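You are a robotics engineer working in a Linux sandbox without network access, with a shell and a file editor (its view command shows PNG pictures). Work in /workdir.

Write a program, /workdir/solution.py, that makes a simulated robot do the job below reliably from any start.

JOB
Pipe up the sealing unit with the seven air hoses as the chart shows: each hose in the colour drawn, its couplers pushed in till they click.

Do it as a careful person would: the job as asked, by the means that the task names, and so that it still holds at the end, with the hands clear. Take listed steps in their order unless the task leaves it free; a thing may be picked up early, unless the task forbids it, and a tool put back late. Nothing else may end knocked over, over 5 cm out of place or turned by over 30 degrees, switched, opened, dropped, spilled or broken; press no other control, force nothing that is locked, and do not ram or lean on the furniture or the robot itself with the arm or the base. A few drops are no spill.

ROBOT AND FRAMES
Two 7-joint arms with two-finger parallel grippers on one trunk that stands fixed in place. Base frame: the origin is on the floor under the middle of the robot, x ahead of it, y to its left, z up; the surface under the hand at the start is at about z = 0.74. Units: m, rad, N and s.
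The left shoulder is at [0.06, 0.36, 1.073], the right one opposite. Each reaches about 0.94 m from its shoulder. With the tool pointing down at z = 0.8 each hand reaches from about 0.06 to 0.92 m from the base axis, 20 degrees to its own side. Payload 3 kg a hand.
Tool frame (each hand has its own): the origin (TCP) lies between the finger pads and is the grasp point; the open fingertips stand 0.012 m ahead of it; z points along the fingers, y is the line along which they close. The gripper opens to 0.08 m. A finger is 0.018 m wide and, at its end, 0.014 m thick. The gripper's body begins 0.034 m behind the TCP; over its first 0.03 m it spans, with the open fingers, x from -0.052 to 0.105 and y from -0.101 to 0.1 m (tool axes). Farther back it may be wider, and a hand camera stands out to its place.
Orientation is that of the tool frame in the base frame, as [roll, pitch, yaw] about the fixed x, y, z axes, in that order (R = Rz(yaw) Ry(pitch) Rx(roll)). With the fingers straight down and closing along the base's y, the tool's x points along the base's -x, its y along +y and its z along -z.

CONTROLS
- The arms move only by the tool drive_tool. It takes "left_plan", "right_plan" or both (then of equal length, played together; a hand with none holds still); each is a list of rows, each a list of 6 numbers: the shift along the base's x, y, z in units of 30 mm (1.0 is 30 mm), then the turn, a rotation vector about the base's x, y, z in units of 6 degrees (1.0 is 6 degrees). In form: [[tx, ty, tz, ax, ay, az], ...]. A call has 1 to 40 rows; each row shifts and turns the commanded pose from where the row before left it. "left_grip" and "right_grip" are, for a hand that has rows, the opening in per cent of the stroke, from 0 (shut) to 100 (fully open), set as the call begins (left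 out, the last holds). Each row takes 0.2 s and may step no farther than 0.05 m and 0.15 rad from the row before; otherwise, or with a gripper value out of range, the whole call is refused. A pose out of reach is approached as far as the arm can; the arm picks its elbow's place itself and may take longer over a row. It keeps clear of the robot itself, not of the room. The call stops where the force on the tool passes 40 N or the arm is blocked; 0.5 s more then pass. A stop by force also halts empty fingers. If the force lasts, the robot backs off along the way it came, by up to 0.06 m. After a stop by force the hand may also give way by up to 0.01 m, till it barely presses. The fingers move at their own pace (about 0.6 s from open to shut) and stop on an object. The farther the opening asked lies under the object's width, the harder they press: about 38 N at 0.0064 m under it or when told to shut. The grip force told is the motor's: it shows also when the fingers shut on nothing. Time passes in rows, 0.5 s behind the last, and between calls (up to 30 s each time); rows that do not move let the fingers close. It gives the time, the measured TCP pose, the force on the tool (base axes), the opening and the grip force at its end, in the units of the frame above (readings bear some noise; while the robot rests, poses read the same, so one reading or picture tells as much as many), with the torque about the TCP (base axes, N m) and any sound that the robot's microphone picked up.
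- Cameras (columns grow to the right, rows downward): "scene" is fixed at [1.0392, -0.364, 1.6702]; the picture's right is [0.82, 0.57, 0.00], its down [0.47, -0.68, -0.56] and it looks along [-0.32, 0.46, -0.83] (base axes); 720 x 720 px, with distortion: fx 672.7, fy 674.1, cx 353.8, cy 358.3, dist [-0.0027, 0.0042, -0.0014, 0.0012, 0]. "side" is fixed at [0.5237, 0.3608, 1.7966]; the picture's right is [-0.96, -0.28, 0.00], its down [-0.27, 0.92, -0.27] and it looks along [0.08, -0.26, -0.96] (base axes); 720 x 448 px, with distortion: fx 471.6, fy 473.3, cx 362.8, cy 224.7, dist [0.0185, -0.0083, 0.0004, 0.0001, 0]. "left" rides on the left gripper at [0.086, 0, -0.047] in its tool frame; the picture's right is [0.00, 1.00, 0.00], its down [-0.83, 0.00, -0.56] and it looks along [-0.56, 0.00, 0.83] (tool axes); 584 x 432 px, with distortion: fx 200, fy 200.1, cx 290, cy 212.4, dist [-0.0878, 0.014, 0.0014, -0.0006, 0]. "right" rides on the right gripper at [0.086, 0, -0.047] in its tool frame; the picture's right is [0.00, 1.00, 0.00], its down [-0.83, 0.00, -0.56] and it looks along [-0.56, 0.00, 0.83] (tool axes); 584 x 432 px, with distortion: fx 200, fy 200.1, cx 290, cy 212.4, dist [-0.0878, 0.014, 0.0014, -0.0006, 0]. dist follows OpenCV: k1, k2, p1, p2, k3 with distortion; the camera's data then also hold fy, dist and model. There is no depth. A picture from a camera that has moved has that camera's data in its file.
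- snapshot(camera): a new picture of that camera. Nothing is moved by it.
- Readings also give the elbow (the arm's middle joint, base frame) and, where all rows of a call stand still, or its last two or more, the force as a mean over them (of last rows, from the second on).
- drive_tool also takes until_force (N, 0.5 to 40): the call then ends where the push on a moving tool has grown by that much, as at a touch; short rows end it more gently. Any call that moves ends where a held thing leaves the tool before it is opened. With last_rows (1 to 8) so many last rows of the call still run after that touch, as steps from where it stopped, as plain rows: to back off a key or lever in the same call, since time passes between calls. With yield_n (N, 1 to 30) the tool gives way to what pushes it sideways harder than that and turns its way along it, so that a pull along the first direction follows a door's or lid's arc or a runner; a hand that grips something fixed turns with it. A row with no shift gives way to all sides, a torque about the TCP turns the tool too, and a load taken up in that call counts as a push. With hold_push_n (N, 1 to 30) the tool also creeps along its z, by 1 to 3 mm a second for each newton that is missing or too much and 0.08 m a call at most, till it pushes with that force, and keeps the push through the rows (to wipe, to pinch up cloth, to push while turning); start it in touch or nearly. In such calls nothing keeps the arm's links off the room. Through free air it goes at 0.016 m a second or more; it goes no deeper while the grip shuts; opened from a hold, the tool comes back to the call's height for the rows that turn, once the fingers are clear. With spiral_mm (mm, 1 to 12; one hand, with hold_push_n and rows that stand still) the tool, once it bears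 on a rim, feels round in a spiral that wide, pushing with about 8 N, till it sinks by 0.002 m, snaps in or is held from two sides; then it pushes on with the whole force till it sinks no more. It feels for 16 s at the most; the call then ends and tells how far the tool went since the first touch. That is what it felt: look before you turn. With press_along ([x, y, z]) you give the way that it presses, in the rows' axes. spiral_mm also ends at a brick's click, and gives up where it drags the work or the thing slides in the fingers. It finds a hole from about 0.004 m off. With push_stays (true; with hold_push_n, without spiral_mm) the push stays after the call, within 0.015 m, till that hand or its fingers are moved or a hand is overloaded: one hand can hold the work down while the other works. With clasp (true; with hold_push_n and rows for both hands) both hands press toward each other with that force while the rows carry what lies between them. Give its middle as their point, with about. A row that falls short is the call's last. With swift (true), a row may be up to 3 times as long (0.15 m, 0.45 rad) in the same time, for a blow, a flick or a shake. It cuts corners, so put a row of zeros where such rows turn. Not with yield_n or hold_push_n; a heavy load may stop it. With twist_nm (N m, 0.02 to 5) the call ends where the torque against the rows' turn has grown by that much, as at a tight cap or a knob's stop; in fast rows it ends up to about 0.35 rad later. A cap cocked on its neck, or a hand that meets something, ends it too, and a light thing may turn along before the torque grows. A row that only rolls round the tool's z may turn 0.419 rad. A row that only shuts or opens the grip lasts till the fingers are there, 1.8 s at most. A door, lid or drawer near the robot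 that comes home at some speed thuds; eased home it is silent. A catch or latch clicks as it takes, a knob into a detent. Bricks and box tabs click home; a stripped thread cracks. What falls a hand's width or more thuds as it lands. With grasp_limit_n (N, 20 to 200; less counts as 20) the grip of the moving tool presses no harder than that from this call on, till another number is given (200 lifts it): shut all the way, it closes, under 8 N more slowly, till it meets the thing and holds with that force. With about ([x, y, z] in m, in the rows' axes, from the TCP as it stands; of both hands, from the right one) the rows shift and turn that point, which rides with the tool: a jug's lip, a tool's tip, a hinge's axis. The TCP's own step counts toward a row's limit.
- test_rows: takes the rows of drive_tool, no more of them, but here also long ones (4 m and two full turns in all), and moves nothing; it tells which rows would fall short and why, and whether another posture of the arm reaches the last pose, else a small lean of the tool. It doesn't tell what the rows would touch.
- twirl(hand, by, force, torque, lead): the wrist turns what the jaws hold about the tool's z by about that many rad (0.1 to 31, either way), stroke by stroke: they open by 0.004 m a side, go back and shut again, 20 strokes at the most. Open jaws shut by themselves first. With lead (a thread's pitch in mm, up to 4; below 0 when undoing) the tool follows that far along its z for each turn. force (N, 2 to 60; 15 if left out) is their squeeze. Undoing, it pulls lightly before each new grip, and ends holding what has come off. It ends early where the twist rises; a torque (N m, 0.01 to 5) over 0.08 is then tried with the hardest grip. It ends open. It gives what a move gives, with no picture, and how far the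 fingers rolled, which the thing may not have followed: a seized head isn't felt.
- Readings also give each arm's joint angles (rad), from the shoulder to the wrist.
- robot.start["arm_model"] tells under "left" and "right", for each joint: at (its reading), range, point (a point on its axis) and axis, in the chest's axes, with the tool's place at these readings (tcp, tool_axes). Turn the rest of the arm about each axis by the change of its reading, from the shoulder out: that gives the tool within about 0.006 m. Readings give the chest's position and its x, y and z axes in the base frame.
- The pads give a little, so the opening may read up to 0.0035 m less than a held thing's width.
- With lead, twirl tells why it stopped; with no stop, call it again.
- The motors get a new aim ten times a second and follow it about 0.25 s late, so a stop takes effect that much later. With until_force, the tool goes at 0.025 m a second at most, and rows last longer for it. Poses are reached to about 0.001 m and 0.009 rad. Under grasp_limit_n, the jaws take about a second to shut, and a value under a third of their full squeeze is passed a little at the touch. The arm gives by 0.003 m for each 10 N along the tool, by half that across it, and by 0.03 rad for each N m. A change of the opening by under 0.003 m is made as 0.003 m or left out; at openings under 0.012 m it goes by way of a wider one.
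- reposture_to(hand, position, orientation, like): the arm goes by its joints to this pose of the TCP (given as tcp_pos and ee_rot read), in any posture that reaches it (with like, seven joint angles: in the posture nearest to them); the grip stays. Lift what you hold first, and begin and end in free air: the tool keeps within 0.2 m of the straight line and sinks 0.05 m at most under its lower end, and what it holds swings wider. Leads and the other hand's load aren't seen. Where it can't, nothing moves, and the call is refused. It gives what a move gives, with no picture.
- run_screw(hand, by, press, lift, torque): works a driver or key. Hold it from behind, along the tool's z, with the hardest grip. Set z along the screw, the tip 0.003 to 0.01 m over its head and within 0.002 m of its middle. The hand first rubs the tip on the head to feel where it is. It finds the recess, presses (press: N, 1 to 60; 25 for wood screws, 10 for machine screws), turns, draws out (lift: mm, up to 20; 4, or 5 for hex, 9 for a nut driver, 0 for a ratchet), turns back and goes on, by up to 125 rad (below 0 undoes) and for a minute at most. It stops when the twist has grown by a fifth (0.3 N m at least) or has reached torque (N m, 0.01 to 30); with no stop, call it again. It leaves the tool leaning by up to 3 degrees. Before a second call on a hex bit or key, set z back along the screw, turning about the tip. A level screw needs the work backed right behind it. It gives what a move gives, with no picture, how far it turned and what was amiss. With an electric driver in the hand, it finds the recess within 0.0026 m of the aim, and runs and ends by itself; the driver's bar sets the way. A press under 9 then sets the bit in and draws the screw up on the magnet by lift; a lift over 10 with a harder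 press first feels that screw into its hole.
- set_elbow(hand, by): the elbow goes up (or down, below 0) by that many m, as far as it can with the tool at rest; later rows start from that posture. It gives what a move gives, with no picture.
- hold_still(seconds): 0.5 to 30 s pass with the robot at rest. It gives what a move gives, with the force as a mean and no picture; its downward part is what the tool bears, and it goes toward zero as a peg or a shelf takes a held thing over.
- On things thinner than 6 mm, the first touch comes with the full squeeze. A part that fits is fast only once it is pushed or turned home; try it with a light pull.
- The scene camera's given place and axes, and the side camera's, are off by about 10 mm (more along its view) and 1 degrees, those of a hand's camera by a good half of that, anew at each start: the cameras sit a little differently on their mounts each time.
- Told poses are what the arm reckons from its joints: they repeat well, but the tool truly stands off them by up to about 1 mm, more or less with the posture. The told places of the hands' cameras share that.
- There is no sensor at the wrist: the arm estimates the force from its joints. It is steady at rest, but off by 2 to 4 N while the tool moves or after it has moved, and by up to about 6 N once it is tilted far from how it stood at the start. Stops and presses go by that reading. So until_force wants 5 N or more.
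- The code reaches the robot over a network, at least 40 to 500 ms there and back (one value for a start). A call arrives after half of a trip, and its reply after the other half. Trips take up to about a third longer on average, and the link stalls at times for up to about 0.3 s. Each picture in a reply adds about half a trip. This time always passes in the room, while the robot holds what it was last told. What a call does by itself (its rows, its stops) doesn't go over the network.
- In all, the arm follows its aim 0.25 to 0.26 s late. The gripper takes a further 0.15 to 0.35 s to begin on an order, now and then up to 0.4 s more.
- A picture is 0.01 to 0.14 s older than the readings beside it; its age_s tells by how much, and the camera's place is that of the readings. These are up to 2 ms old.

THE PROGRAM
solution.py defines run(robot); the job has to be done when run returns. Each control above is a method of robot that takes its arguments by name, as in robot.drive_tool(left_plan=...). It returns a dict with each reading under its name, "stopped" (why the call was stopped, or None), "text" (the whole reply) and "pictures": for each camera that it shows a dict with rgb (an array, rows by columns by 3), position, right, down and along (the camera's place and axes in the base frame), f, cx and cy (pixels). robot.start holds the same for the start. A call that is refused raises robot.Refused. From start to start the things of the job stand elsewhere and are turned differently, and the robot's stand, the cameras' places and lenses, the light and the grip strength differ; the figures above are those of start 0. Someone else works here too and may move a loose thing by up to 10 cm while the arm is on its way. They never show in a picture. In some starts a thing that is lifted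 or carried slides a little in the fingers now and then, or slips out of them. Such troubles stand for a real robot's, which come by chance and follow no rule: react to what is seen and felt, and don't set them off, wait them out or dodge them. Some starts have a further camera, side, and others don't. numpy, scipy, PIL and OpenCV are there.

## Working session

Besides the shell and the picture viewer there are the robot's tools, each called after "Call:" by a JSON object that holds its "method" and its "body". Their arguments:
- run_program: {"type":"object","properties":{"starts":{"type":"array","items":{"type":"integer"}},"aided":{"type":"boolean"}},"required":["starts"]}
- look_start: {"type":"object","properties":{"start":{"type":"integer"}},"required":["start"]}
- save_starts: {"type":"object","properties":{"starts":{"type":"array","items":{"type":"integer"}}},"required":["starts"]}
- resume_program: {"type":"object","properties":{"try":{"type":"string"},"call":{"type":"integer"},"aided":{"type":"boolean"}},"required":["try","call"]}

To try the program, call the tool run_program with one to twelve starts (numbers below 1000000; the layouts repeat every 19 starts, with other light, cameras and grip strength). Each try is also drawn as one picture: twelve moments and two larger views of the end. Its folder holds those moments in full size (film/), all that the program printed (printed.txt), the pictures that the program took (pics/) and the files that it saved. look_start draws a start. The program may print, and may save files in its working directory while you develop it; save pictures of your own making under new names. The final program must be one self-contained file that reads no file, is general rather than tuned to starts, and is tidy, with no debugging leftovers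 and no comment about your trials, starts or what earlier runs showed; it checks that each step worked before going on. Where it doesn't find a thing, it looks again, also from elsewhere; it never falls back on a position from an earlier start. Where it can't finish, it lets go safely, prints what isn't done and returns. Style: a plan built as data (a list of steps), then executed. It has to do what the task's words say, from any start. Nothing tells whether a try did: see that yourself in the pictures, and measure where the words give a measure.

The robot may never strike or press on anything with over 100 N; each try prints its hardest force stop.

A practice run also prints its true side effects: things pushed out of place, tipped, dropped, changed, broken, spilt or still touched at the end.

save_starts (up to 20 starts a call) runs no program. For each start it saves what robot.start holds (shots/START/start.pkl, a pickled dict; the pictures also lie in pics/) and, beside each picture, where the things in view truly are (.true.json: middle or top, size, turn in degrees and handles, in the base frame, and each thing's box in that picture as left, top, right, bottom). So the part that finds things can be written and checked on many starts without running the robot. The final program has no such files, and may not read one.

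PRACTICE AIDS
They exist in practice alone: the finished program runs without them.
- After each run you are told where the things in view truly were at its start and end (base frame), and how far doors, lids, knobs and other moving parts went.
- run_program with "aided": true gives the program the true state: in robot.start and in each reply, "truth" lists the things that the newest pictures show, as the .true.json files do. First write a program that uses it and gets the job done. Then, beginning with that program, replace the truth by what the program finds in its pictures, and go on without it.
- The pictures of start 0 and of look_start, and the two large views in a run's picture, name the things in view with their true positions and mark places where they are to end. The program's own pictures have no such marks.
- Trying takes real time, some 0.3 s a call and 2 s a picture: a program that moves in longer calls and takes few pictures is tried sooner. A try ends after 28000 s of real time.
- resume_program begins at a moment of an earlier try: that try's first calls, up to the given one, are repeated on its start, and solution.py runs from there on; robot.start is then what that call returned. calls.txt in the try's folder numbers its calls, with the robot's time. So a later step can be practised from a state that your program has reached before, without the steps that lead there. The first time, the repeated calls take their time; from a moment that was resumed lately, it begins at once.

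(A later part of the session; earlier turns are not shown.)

View /workdir/v/scenes0.png

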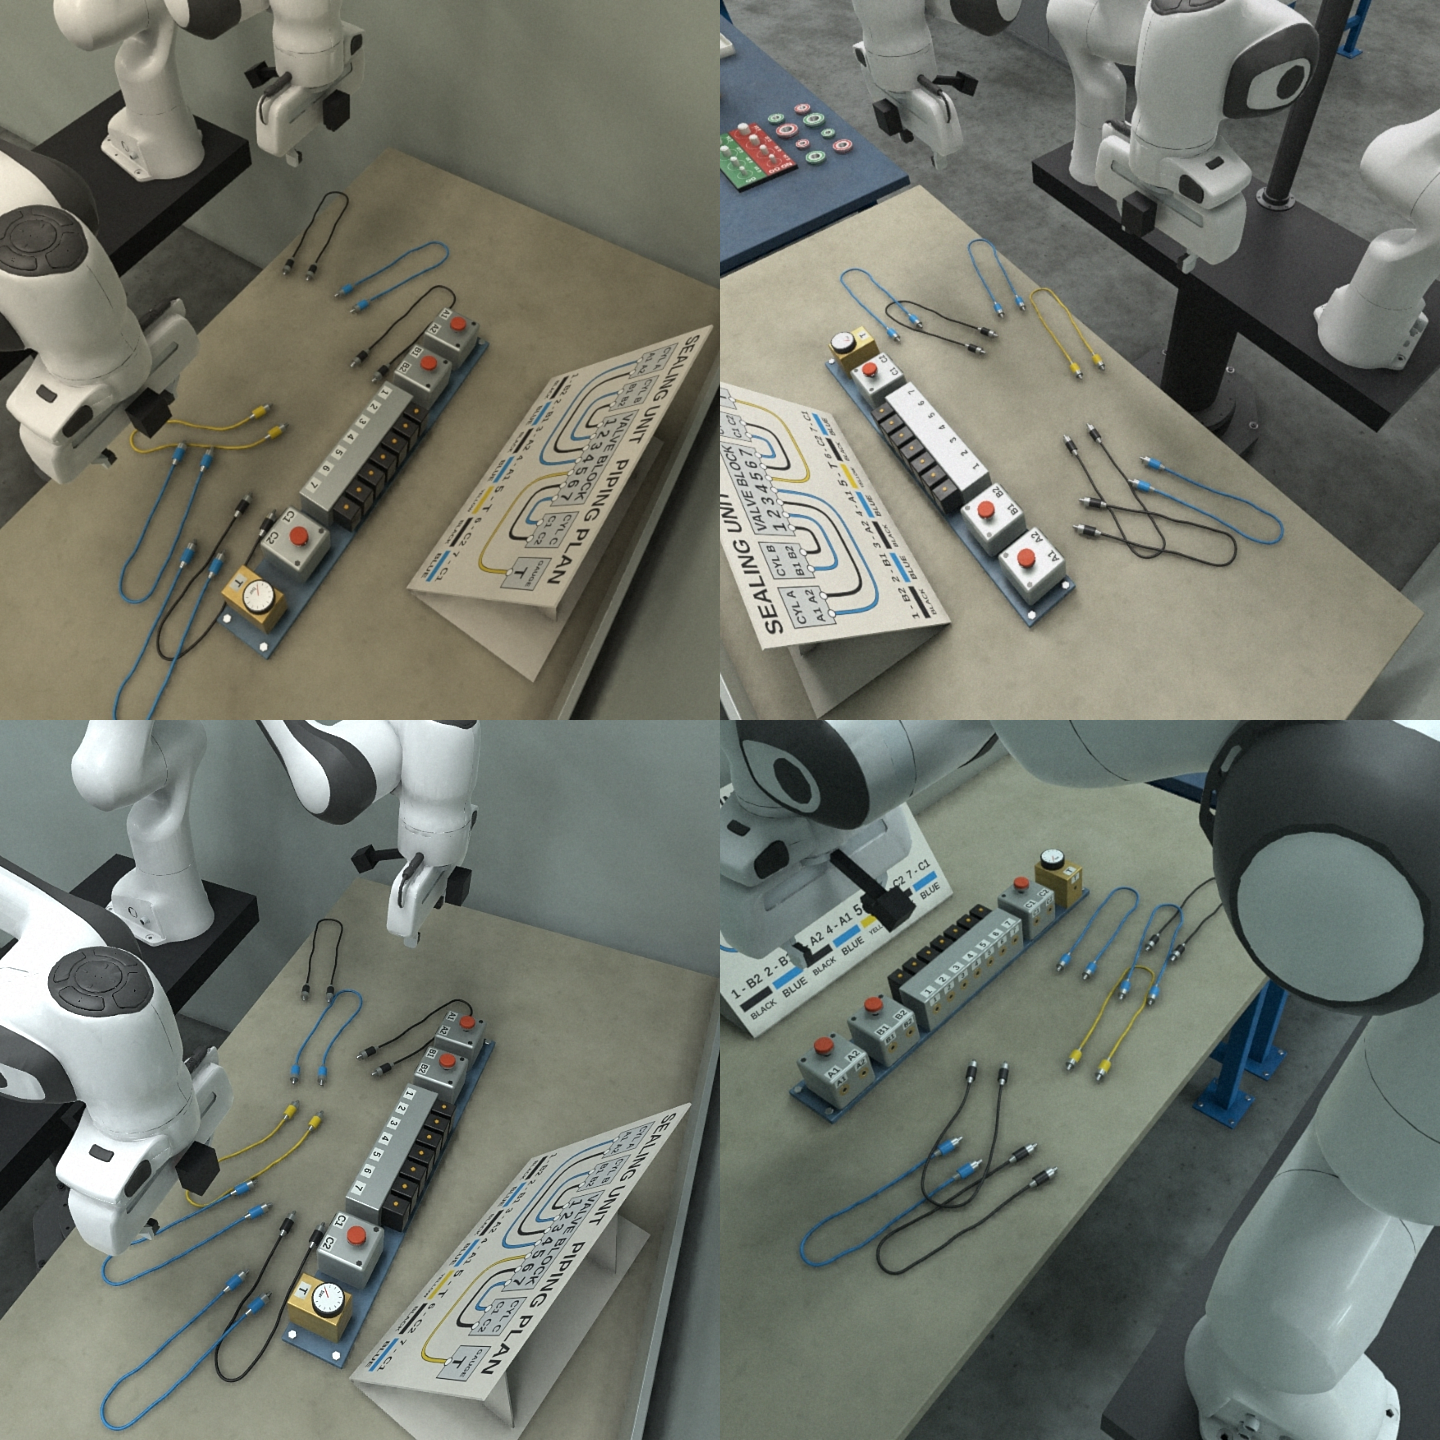

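View /workdir/v/scenes1.png

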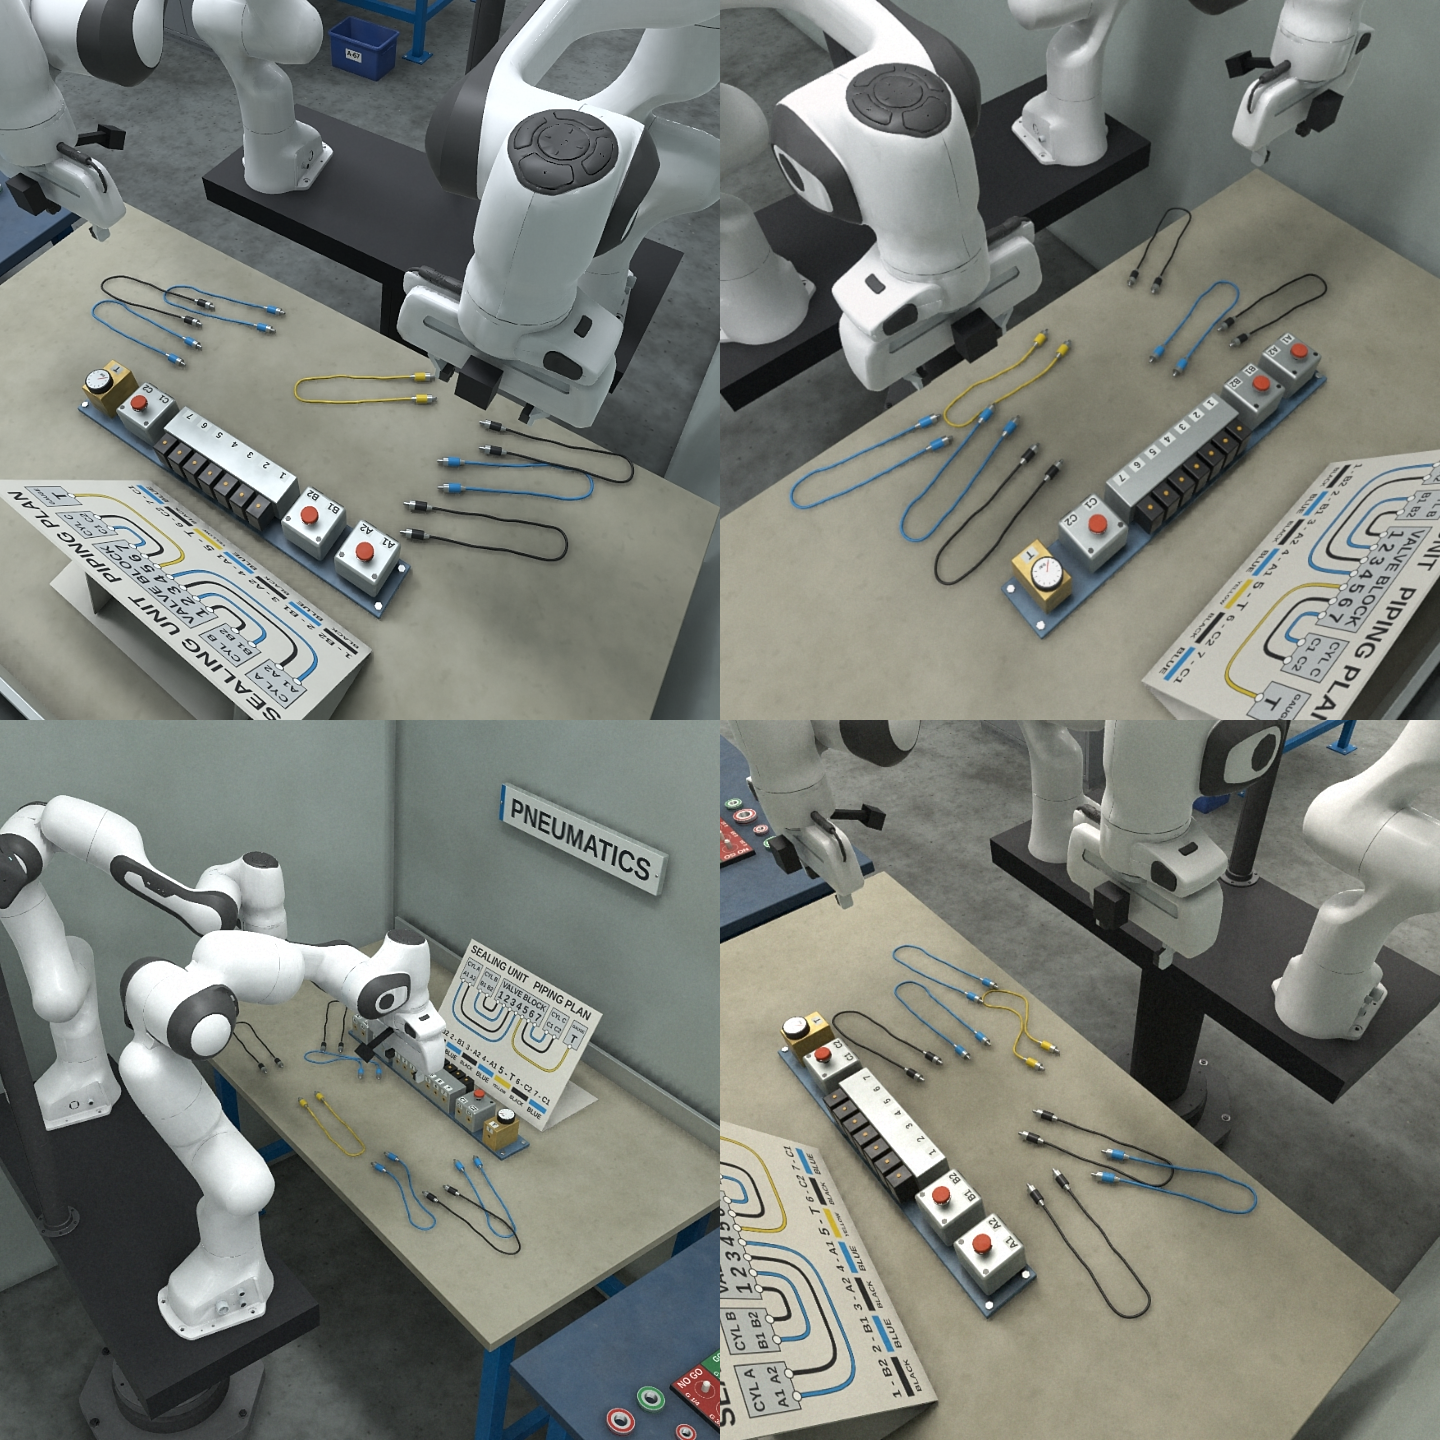

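View /workdir/v/scenes2.png

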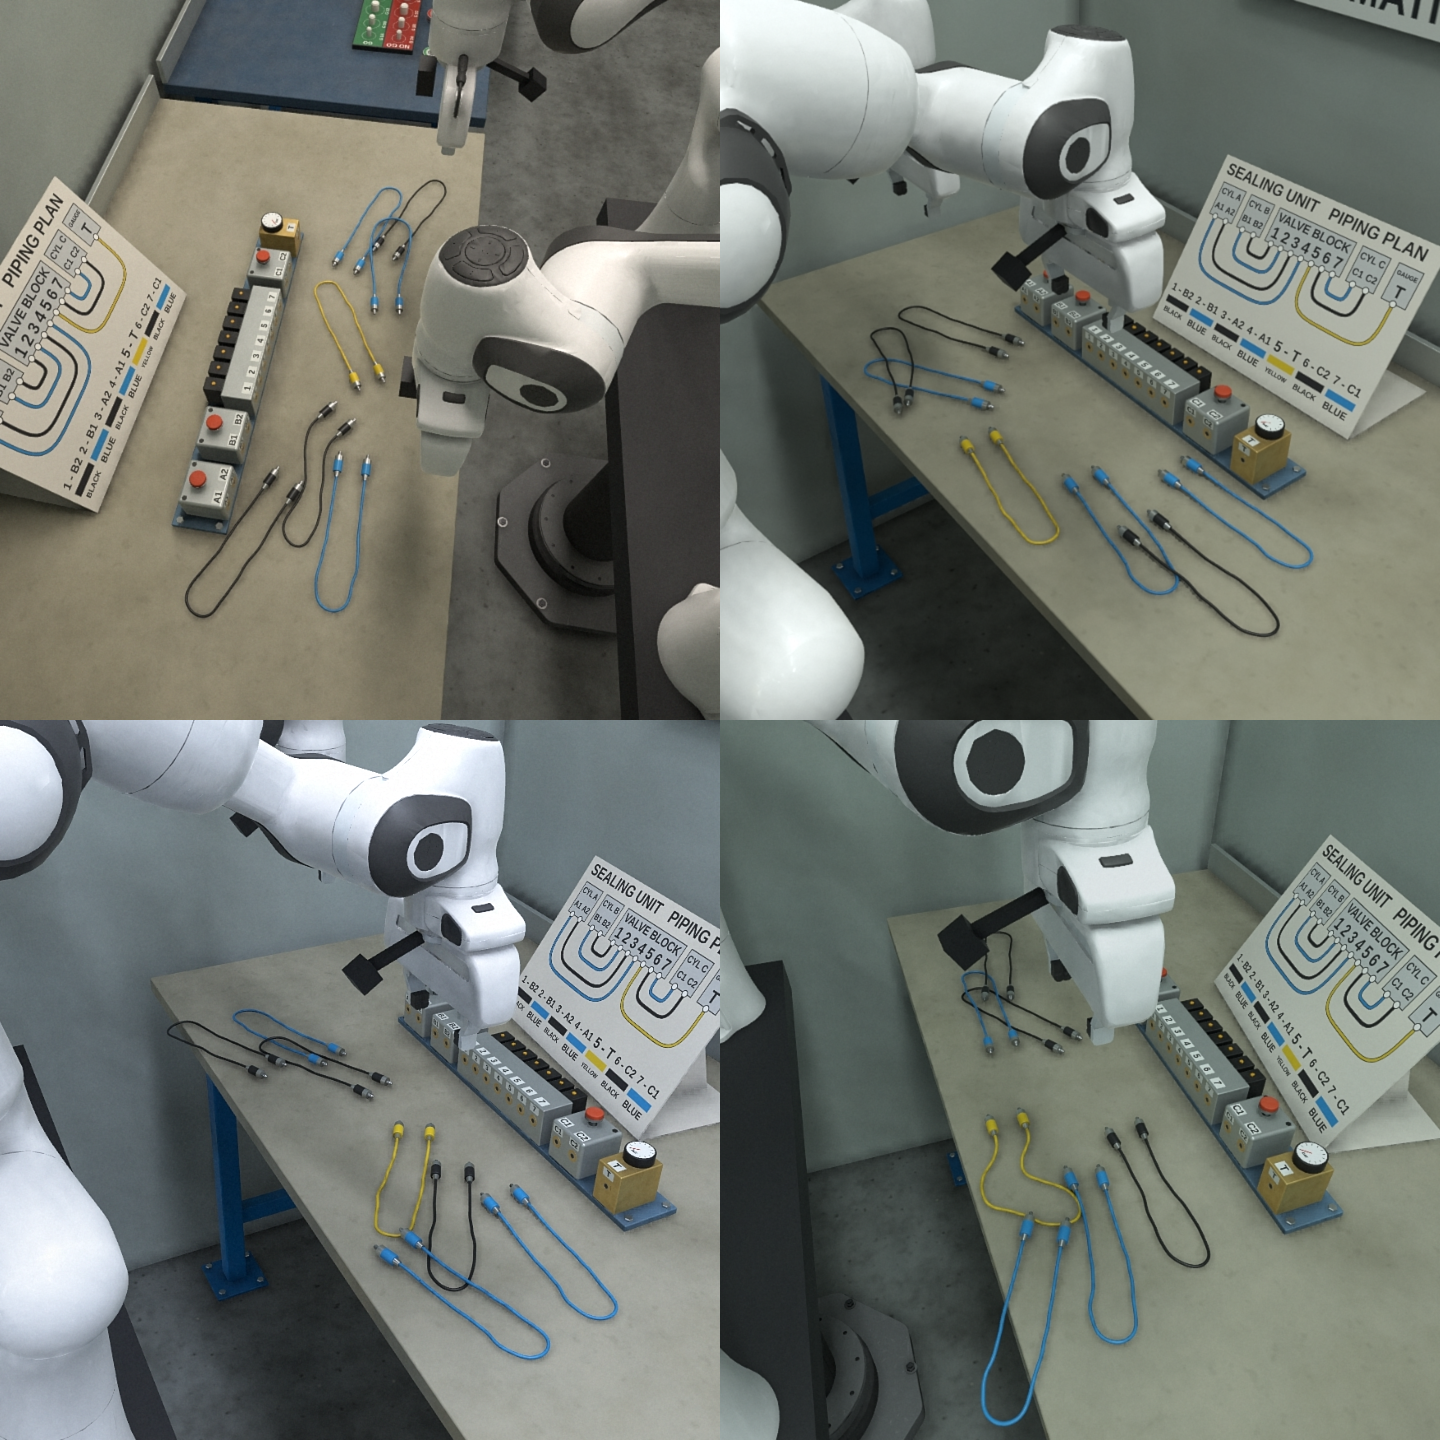

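View /workdir/v/scenes3.png

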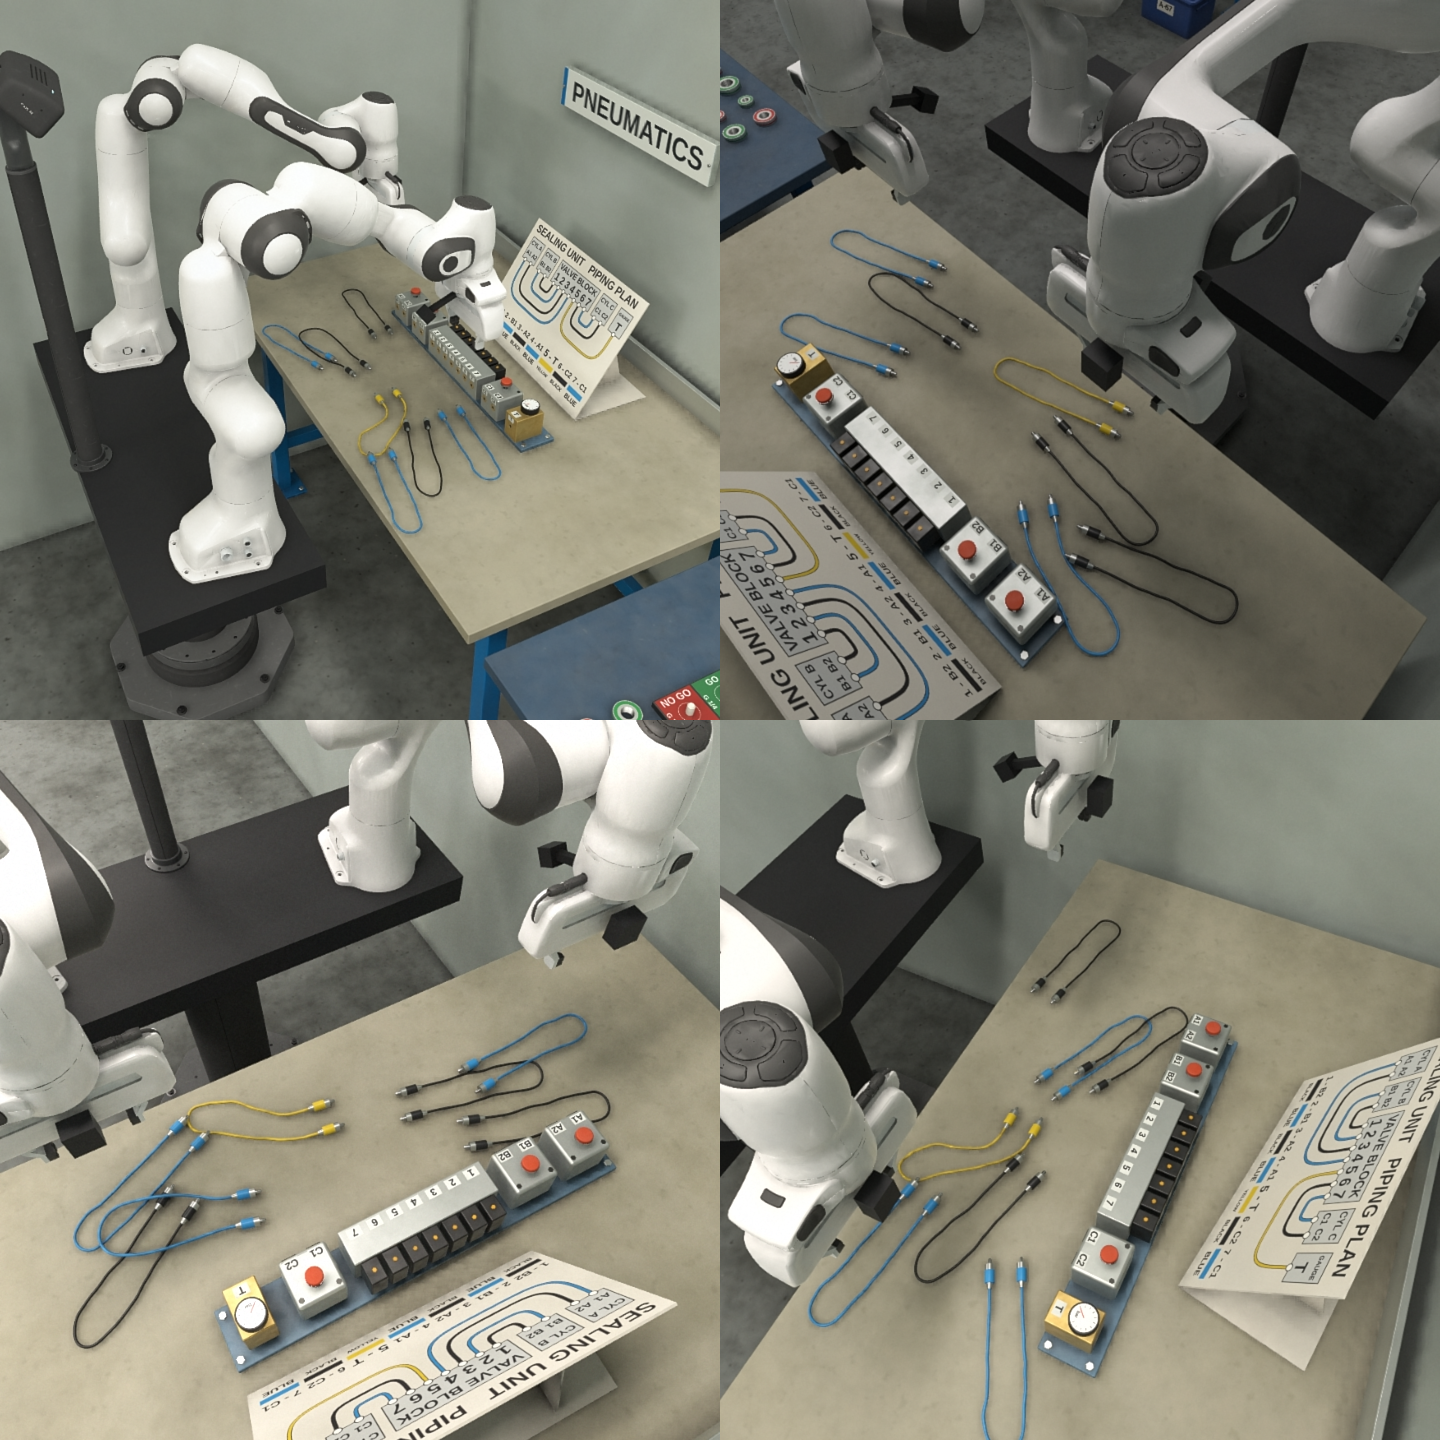

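View /workdir/v/scenes4.png

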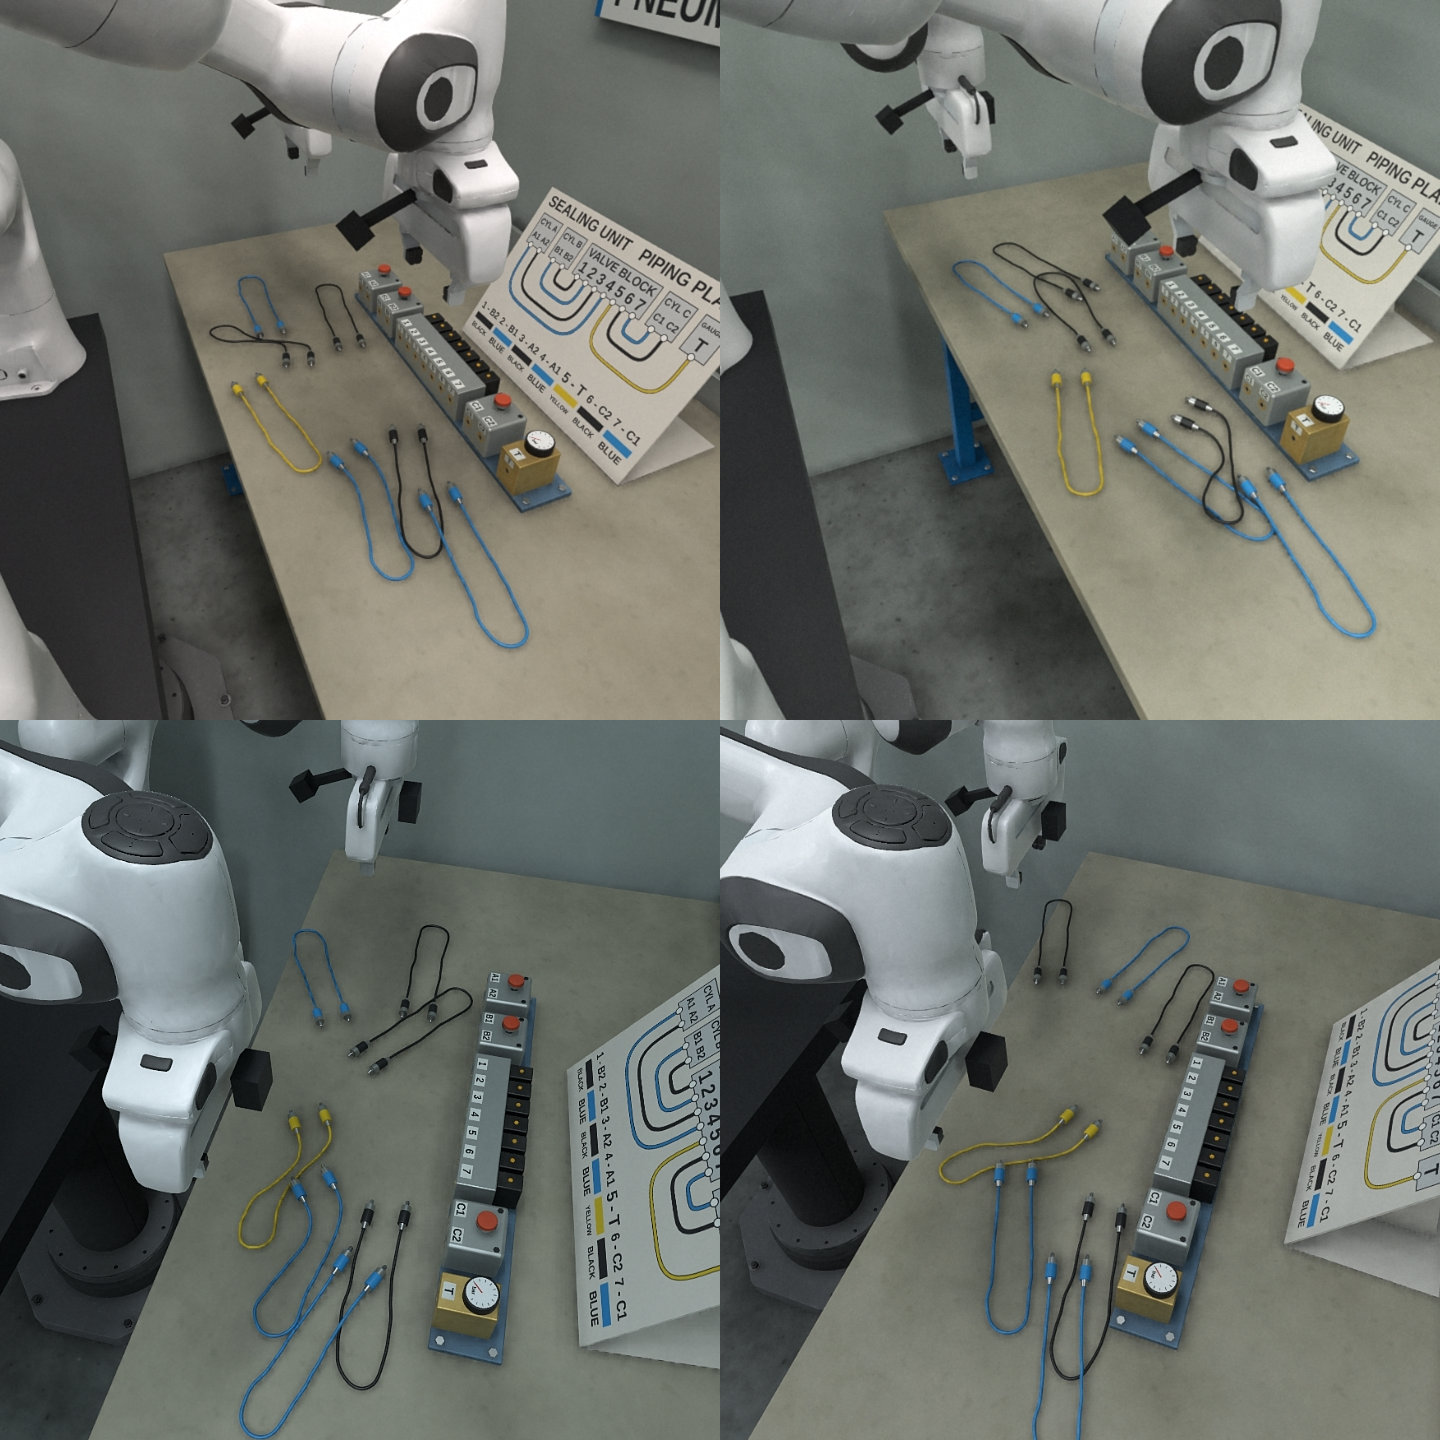

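```bash
cd /workdir; cat > solution.py <<'EOF'
import numpy as np, pickle, time
from scipy.spatial.transform import Rotation as Rot
def pose(r,h): return np.array(r[h+'_tcp_pos']), Rot.from_euler('xyz',r[h+'_ee_rot'])
DOWN=Rot.from_matrix(np.diag([-1.,1,-1]))
def ori(yaw,tilt): return Rot.from_euler('z',yaw,degrees=True)*Rot.from_euler('y',-tilt,degrees=True)*DOWN
def run(robot):
    st={'r':robot.start}
    log=[]
    def move(h,p,R,**kw):
        p0,R0=pose(st['r'],h)
        d=np.array(p)-p0; w=(R*R0.inv()).as_rotvec()
        n=int(max(1,np.ceil(np.linalg.norm(d)/0.04),np.ceil(np.linalg.norm(w)/0.14)))
        row=list(d/n/0.03)+list(np.degrees(w)/n/6)
        t=time.time()
        r=robot.drive_tool(**{h+'_plan':[row]*n},**kw); st['r']=r
        print('move',h,n,time.time()-t,r['stopped'],list(r['pictures']),r['t'],r[h+'_tcp_pos'],r[h+'_ee_rot'],r[h+'_joint angles'])
        return r
    def snap(c):
        t=time.time()
        r=robot.snapshot(camera=c); log.append((c,r,st['r']))
        print('snap',c,time.time()-t,list(r.keys()))
        for x in r.get('truth',[]): print('    ',x)
        return r
    print(robot.start.get('truth'))
    r=move('left',[0.68,0.22,0.90],ori(0,0)); print(r['text'])
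    print(snap('left')['text'])
    move('left',[0.72,0.22,0.82],ori(0,0)); snap('left')
    move('left',[0.70,0.08,0.80],ori(0,10),left_grip=20); snap('left'); snap('scene'); snap('side')
    move('right',[0.66,-0.20,0.86],ori(90,30)); snap('right')
    print(robot.test_rows(left_plan=[[5,-5,0,0,0,0]]))
    move('right',[0.68,-0.2,0.82],ori(0,0)); snap('right')
    move('left',[0.6,0.25,0.9],ori(-100,0),left_grip=40); snap('left')
    move('left',[0.576,0.262,0.80],ori(-108,0)); snap('left')
    move('right',[0.68,-0.05,0.82],ori(0,0)); snap('right')
    move('right',[0.72,-0.05,0.9],ori(0,30)); snap('right')
    pickle.dump(log,open('log.pkl','wb'))
EOF
```

```text
(no output)
```

Call:
{"method": "run_program", "body": {"starts": [0], "aided": true}}

```text
start 0: the program ran to its end; ended at 23 s after 21 calls; force stops 0; side effects: none; picture: runs/002_start0/film.png
truly, at the start (base frame, m): black air hose middle [0.445, 0.377, 0.743]; black coupler middle [0.458, 0.251, 0.747], turned -164.0 degrees; black coupler middle [0.501, 0.264, 0.747], turned -164.0 degrees; blue air hose middle [0.616, -0.251, 0.743]; blue coupler middle [0.553, -0.141, 0.747], turned -169.0 degrees; blue coupler middle [0.595, -0.126, 0.747], turned 124.0 degrees; black air hose middle [0.716, 0.278, 0.743]; black coupler middle [0.681, 0.156, 0.747], turned 0.0 degrees; black coupler middle [0.726, 0.151, 0.747], turned 153.0 degrees; blue air hose middle [0.637, 0.373, 0.743]; blue coupler middle [0.576, 0.262, 0.747], turned 137.0 degrees; blue coupler middle [0.619, 0.248, 0.747], turned 136.0 degrees; yellow air hose middle [0.55, -0.108, 0.743]; yellow coupler middle [0.61, -0.014, 0.747], turned 147.0 degrees; yellow coupler middle [0.652, -0.029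, 0.747], turned 130.0 degrees; black air hose middle [0.724, -0.274, 0.743]
truly, at the end (base frame, m): black air hose middle [0.445, 0.377, 0.743]; black coupler middle [0.458, 0.251, 0.747], turned -164.0 degrees; black coupler middle [0.501, 0.264, 0.747], turned -164.0 degrees; blue air hose middle [0.616, -0.251, 0.743]; blue coupler middle [0.553, -0.141, 0.747], turned -169.0 degrees; blue coupler middle [0.595, -0.126, 0.747], turned 124.0 degrees; black air hose middle [0.716, 0.278, 0.743]; black coupler middle [0.681, 0.156, 0.747], turned 0.0 degrees; black coupler middle [0.726, 0.151, 0.747], turned 153.0 degrees; blue air hose middle [0.637, 0.373, 0.743]; blue coupler middle [0.576, 0.262, 0.747], turned 137.0 degrees; blue coupler middle [0.619, 0.248, 0.747], turned 136.0 degrees; yellow air hose middle [0.55, -0.108, 0.743]; yellow coupler middle [0.652, -0.029, 0.747], turned 130.0 degrees; black air hose middle [0.724, -0.274, 0.743]; black coupler middle [0.687, -0.15, 0.747], turned 14.0 degrees
6, 0.283, 0.747], [0.44, 0.466, 0.743]], 'top_z': 0.747}
     {'name': 'black coupler', 'centre': [0.458, 0.251, 0.747], 'size': [0.014, 0.014, 0.044], 'yaw': -164.0, 'tilt': 90, 'foot_top_z': [0.739, 0.755]}
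     {'name': 'black coupler', 'centre': [0.501, 0.264, 0.747], 'size': [0.014, 0.014, 0.044], 'yaw': -164.0, 'tilt': 90, 'foot_top_z': [0.739, 0.755]}
     {'name': 'blue air hose', 'centre': [0.616, -0.251, 0.743], 'corners': [[0.559, -0.16, 0.747], [0.627, -0.339, 0.742], [0.661, -0.33, 0.742], [0.602, -0.144, 0.747]], 'top_z': 0.747}
     {'name': 'blue coupler', 'centre': [0.553, -0.141, 0.747], 'size': [0.014, 0.014, 0.044], 'yaw': -169.0, 'tilt': 90, 'foot_top_z': [0.74, 0.754]}
     {'name': 'blue coupler', 'centre': [0.595, -0.126, 0.747], 'size': [0.014, 0.014, 0.044], 'yaw': 124.0, 'tilt': 90, 'foot_top_z': [0.74, 0.754]}
     {'name': 'black air hose', 'centre': [0.716, 0.278, 0.743], 'corners': [[0.683, 0.176, 0.747], [0.728, 0.171, 0.747], [0.746, 0.362, 0.742], [0.709, 0.371, 0.742]], 'top_z': 0.747}
     {'name': 'black coupler', 'centre': [0.681, 0.156, 0.747], 'size': [0.014, 0.014, 0.044], 'yaw': 0.0, 'tilt': 90, 'foot_top_z': [0.74, 0.754]}
     {'name': 'black coupler', 'centre': [0.726, 0.151, 0.747], 'size': [0.014, 0.014, 0.044], 'yaw': 153.0, 'tilt': 90, 'foot_top_z': [0.74, 0.754]}
     {'name': 'blue air hose', 'centre': [0.637, 0.373, 0.743], 'corners': [[0.583, 0.281, 0.747], [0.625, 0.267, 0.747], [0.681, 0.449, 0.742], [0.65, 0.462, 0.742]], 'top_z': 0.747}
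     {'name': 'blue coupler', 'centre': [0.576, 0.262, 0.747], 'size': [0.014, 0.014, 0.044], 'yaw': 137.0, 'tilt': 90, 'foot_top_z': [0.74, 0.754]}
     {'name': 'blue coupler', 'centre': [0.619, 0.248, 0.747], 'size': [0.014, 0.014, 0.044], 'yaw': 136.0, 'tilt': 90, 'foot_top_z': [0.74, 0.754]}
     {'name': 'yellow air hose', 'centre': [0.55, -0.108, 0.743], 'corners': [[0.469, -0.151, 0.742], [0.489, -0.174, 0.742], [0.646, -0.047, 0.747], [0.603, -0.033, 0.747]], 'top_z': 0.747}
     {'name': 'yellow coupler', 'centre': [0.61, -0.014, 0.747], 'size': [0.014, 0.014, 0.044], 'yaw': 147.0, 'tilt': 90, 'foot_top_z': [0.74, 0.754]}
     {'name': 'yellow coupler', 'centre': [0.652, -0.029, 0.747], 'size': [0.014, 0.014, 0.044], 'yaw': 130.0, 'tilt': 90, 'foot_top_z': [0.74, 0.754]}
     {'name': 'black air hose', 'centre': [0.724, -0.274, 0.743], 'corners': [[0.689, -0.17, 0.747], [0.719, -0.363, 0.742], [0.747, -0.359, 0.742], [0.736, -0.171, 0.747]], 'top_z': 0.747}
```

```bash
cd /workdir; ls -R runs/002_start0; cat runs/002_start0/calls.txt; grep -v "^     {" runs/002_start0/printed.txt | cut -c1-700; grep "^     {" runs/002_start0/printed.txt | cut -d, -f1 | sort | uniq -c
```

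```text
runs/002_start0:
calls.txt
film
film.png
log.pkl
pics
printed.txt
solution.py

runs/002_start0/film:
00_0s.png
01_0s.png
02_6s.png
03_6s.png
04_6s.png
05_6s.png
06_13s.png
07_13s.png
08_19s.png
09_19s.png
10_23s.png
11_23s.png

runs/002_start0/pics:
000_left.json
000_left.png
000_right.json
000_right.png
000_scene.json
000_scene.png
000_side.json
000_side.png
002_left.json
002_left.png
004_left.json
004_left.png
007_left.json
007_left.png
008_scene.json
008_scene.png
009_side.json
009_side.png
011_right.json
011_right.png
015_right.json
015_right.png
017_left.json
017_left.png
020_left.json
020_left.png
022_right.json
022_right.png
024_right.json
024_right.png
1 1.9 s drive_tool
2 2.1 s snapshot
3 3.7 s drive_tool
4 3.9 s snapshot
5 5.6 s drive_tool
6 5.8 s snapshot
7 6.1 s snapshot
8 6.5 s snapshot
9 9.7 s drive_tool
10 9.9 s snapshot
11 10.3 s test_rows
12 13.5 s drive_tool
13 13.7 s snapshot
14 17.1 s drive_tool
15 17.4 s snapshot
16 18.8 s drive_tool
17 19.0 s snapshot
18 20.6 s drive_tool
19 20.8 s snapshot
20 22.5 s drive_tool
21 22.7 s snapshot
[{'name': 'black air hose', 'centre': [0.445, 0.377, 0.743], 'corners': [[0.403, 0.46, 0.74], [0.453, 0.27, 0.747], [0.496, 0.283, 0.747], [0.44, 0.466, 0.743]], 'top_z': 0.747}, {'name': 'black coupler', 'centre': [0.458, 0.251, 0.747], 'size': [0.014, 0.014, 0.044], 'yaw': -164.0, 'tilt': 90, 'foot_top_z': [0.739, 0.755]}, {'name': 'black coupler', 'centre': [0.501, 0.264, 0.747], 'size': [0.014, 0.014, 0.044], 'yaw': -164.0, 'tilt': 90, 'foot_top_z': [0.739, 0.755]}, {'name': 'blue air hose', 'centre': [0.616, -0.251, 0.743], 'corners': [[0.559, -0.16, 0.747], [0.627, -0.339, 0.742], [0.661, -0.33, 0.742], [0.602, -0.144, 0.747]], 'top_z': 0.747}, {'name': 'blue coupler', 'centre': [0.553
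move left 6 1.7560265064239502 None [] 1.9 [0.6795, 0.2202, 0.8998] [3.14, -0.005, -3.141] [0.136, 0.471, 0.093, 1.878, -0.059, 0.799, 0.26]
t: 1.9
left_tcp_pos: [0.6795, 0.2202, 0.8998]
left_ee_rot: [3.14, -0.005, -3.141]
left_ft_force: [-0.1, 1.2, -1.4]
left_ft_torque: [-0.23, -0.23, 0.0]
left_gripper_width: 0.0801
left_grip_force: 0.1
left_joint angles: [0.136, 0.471, 0.093, 1.878, -0.059, 0.799, 0.26]
left_elbow: [0.2741, 0.3229, 1.3169]
right_tcp_pos: [0.6342, -0.2113, 1.024]
right_ee_rot: [-3.141, 0.002, -3.142]
right_ft_force: [-0.2, 0.5, 0.1]
right_ft_torque: [-0.02, 0.02, 0.01]
right_gripper_width: 0.0801
right_grip_force: 0.1
right_joint angles: [0.178, 0.18, 0.079, 1.962, -0.017, 0.998, 0.264]
right_elbow: [0.194, -0.329, 1.3688]
left joints allow a turn about the tool's z of: [4.363, -2.443]
chest position: [-0.0001, -0.0001, 1.073]
chest axes: [[1.0, -0.0001, 0.0002], [0.0001, 1.0, 0.0], [-0.0002, 0.0, 1.0]]
snap left 1.445718765258789 ['stopped', 'text', 'taken', 'truth', 'pictures']
taken
move left 3 1.2673676013946533 None [] 3.7 [0.7208, 0.2201, 0.8199] [-3.14, 0.005, -3.14] [0.141, 0.714, 0.075, 1.7, -0.073, 0.724, 0.255]
snap left 1.2852809429168701 ['stopped', 'text', 'taken', 'truth', 'pictures']
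move left 4 1.2975454330444336 None [] 5.6 [0.6995, 0.0791, 0.8005] [-3.141, 0.175, 3.138] [0.405, 0.766, 0.014, 1.716, -0.164, 0.506, 0.548]
snap left 2.0733683109283447 ['stopped', 'text', 'taken', 'truth', 'pictures']
snap scene 2.1521453857421875 ['stopped', 'text', 'taken', 'truth', 'pictures']
snap side 1.630040168762207 ['stopped', 'text', 'taken', 'truth', 'pictures']
move right 12 2.7912940979003906 None [] 9.7 [0.6593, -0.1991, 0.8609] [-3.14, 0.527, -1.566] [-0.278, 0.557, 0.478, 1.998, 0.485, 0.625, -1.841]
snap right 1.7476401329040527 ['stopped', 'text', 'taken', 'truth', 'pictures']
{'stopped': None, 'text': 'left hand would fall short: row 1 (row 1: the arm is stretched; short by 0.069 m and 0.0 rad; no clear posture reaches the last pose from here)', 'left hand would fall short': 'row 1 (row 1: the arm is stretched; short by 0.069 m and 0.0 rad; no clear posture reaches the last pose from here)', 'truth': [{'name': 'black air hose', 'centre': [0.445, 0.377, 0.743], 'corners': [[0.403, 0.46, 0.74], [0.453, 0.27, 0.747], [0.496, 0.283, 0.747], [0.44, 0.466, 0.743]], 'top_z': 0.747}, {'name': 'black coupler', 'centre': [0.458, 0.251, 0.747], 'size': [0.014, 0.014, 0.044], 'yaw': -164.0, 'tilt': 90, 'foot_top_z': [0.739, 0.755]}, {'name': 'black coupler', 'centre': [0.501
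move right 12 3.6977698802948 None [] 13.5 [0.6802, -0.2008, 0.8196] [-3.136, -0.005, 3.138] [0.475, 0.646, -0.234, 1.848, 0.22, 0.679, 0.115]
snap right 2.3271067142486572 ['stopped', 'text', 'taken', 'truth', 'pictures']
move left 13 3.476093292236328 None [] 17.1 [0.5995, 0.2501, 0.8996] [3.14, 0.005, 1.393] [-0.302, 0.295, 0.501, 2.213, -0.216, 0.679, -1.398]
snap left 2.6686952114105225 ['stopped', 'text', 'taken', 'truth', 'pictures']
move left 3 1.3017323017120361 None [] 18.8 [0.5759, 0.2623, 0.8012] [3.14, 0.0, 1.26] [-0.253, 0.471, 0.396, 2.281, -0.412, 0.45, -1.403]
snap left 2.632289409637451 ['stopped', 'text', 'taken', 'truth', 'pictures']
move right 4 1.5972809791564941 None [] 20.6 [0.6804, -0.0504, 0.8188] [-3.14, 0.002, 3.137] [0.649, 0.782, -0.218, 1.6, 0.213, 0.785, 0.347]
snap right 1.4720993041992188 ['stopped', 'text', 'taken', 'truth', 'pictures']
move right 4 1.658921241760254 None [] 22.5 [0.7199, -0.0498, 0.9015] [3.138, 0.525, -3.138] [0.883, 0.663, -0.463, 1.84, 0.033, 0.236, 0.539]
snap right 1.4121129512786865 ['stopped', 'text', 'taken', 'truth', 'pictures']
     33      {'name': 'black air hose'
     44      {'name': 'black coupler'
     22      {'name': 'blue air hose'
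     44      {'name': 'blue coupler'
     11      {'name': 'yellow air hose'
     22      {'name': 'yellow coupler'
```

View /workdir/runs/002_start0/film.png

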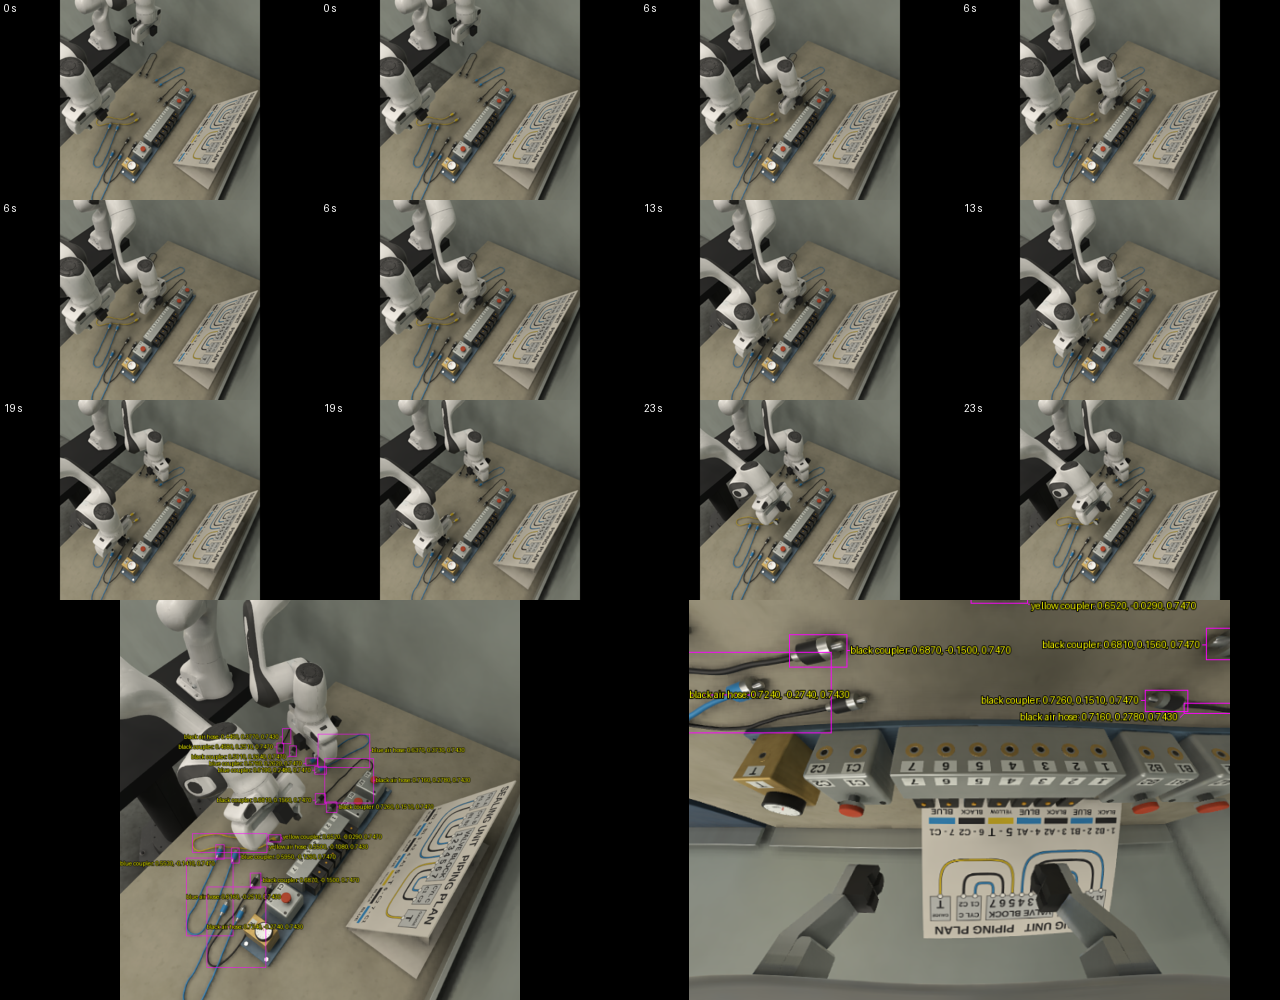

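```bash
cd /workdir; cat > mont.py <<'EOF'
import sys, cv2, numpy as np
def mont(ims, out, cols=2, scale=1.0, rot=False, labels=None):
    L=[]
    for i,im in enumerate(ims):
        lab=None
        if isinstance(im,str): lab=im.split('/')[-1]; im=cv2.imread(im)
        if labels: lab=labels[i]
        if rot: im=cv2.rotate(im,cv2.ROTATE_180)
        im=cv2.resize(im,None,fx=scale,fy=scale,interpolation=cv2.INTER_CUBIC if scale>=1 else cv2.INTER_AREA)
        if lab: cv2.putText(im,lab,(3,14),0,0.5,(0,0,255),1)
        L.append(im)
    h=max(i.shape[0] for i in L); w=max(i.shape[1] for i in L)
    rows=(len(L)+cols-1)//cols
    M=np.zeros((rows*h,cols*w,3),np.uint8)
    for k,i in enumerate(L): M[k//cols*h:k//cols*h+i.shape[0],k%cols*w:k%cols*w+i.shape[1]]=i
    cv2.imwrite(out,M)
if __name__=='__main__':
    out,cols,scale,rot=sys.argv[1:5]
    mont(sys.argv[5:],out,int(cols),float(scale),rot=='1')
EOF
cd runs/002_start0/pics; python3 /workdir/mont.py /workdir/v/a.png 2 1.4 1 002_left.png 004_left.png 007_left.png 015_right.png 017_left.png 020_left.png
```

```text
(no output)
```

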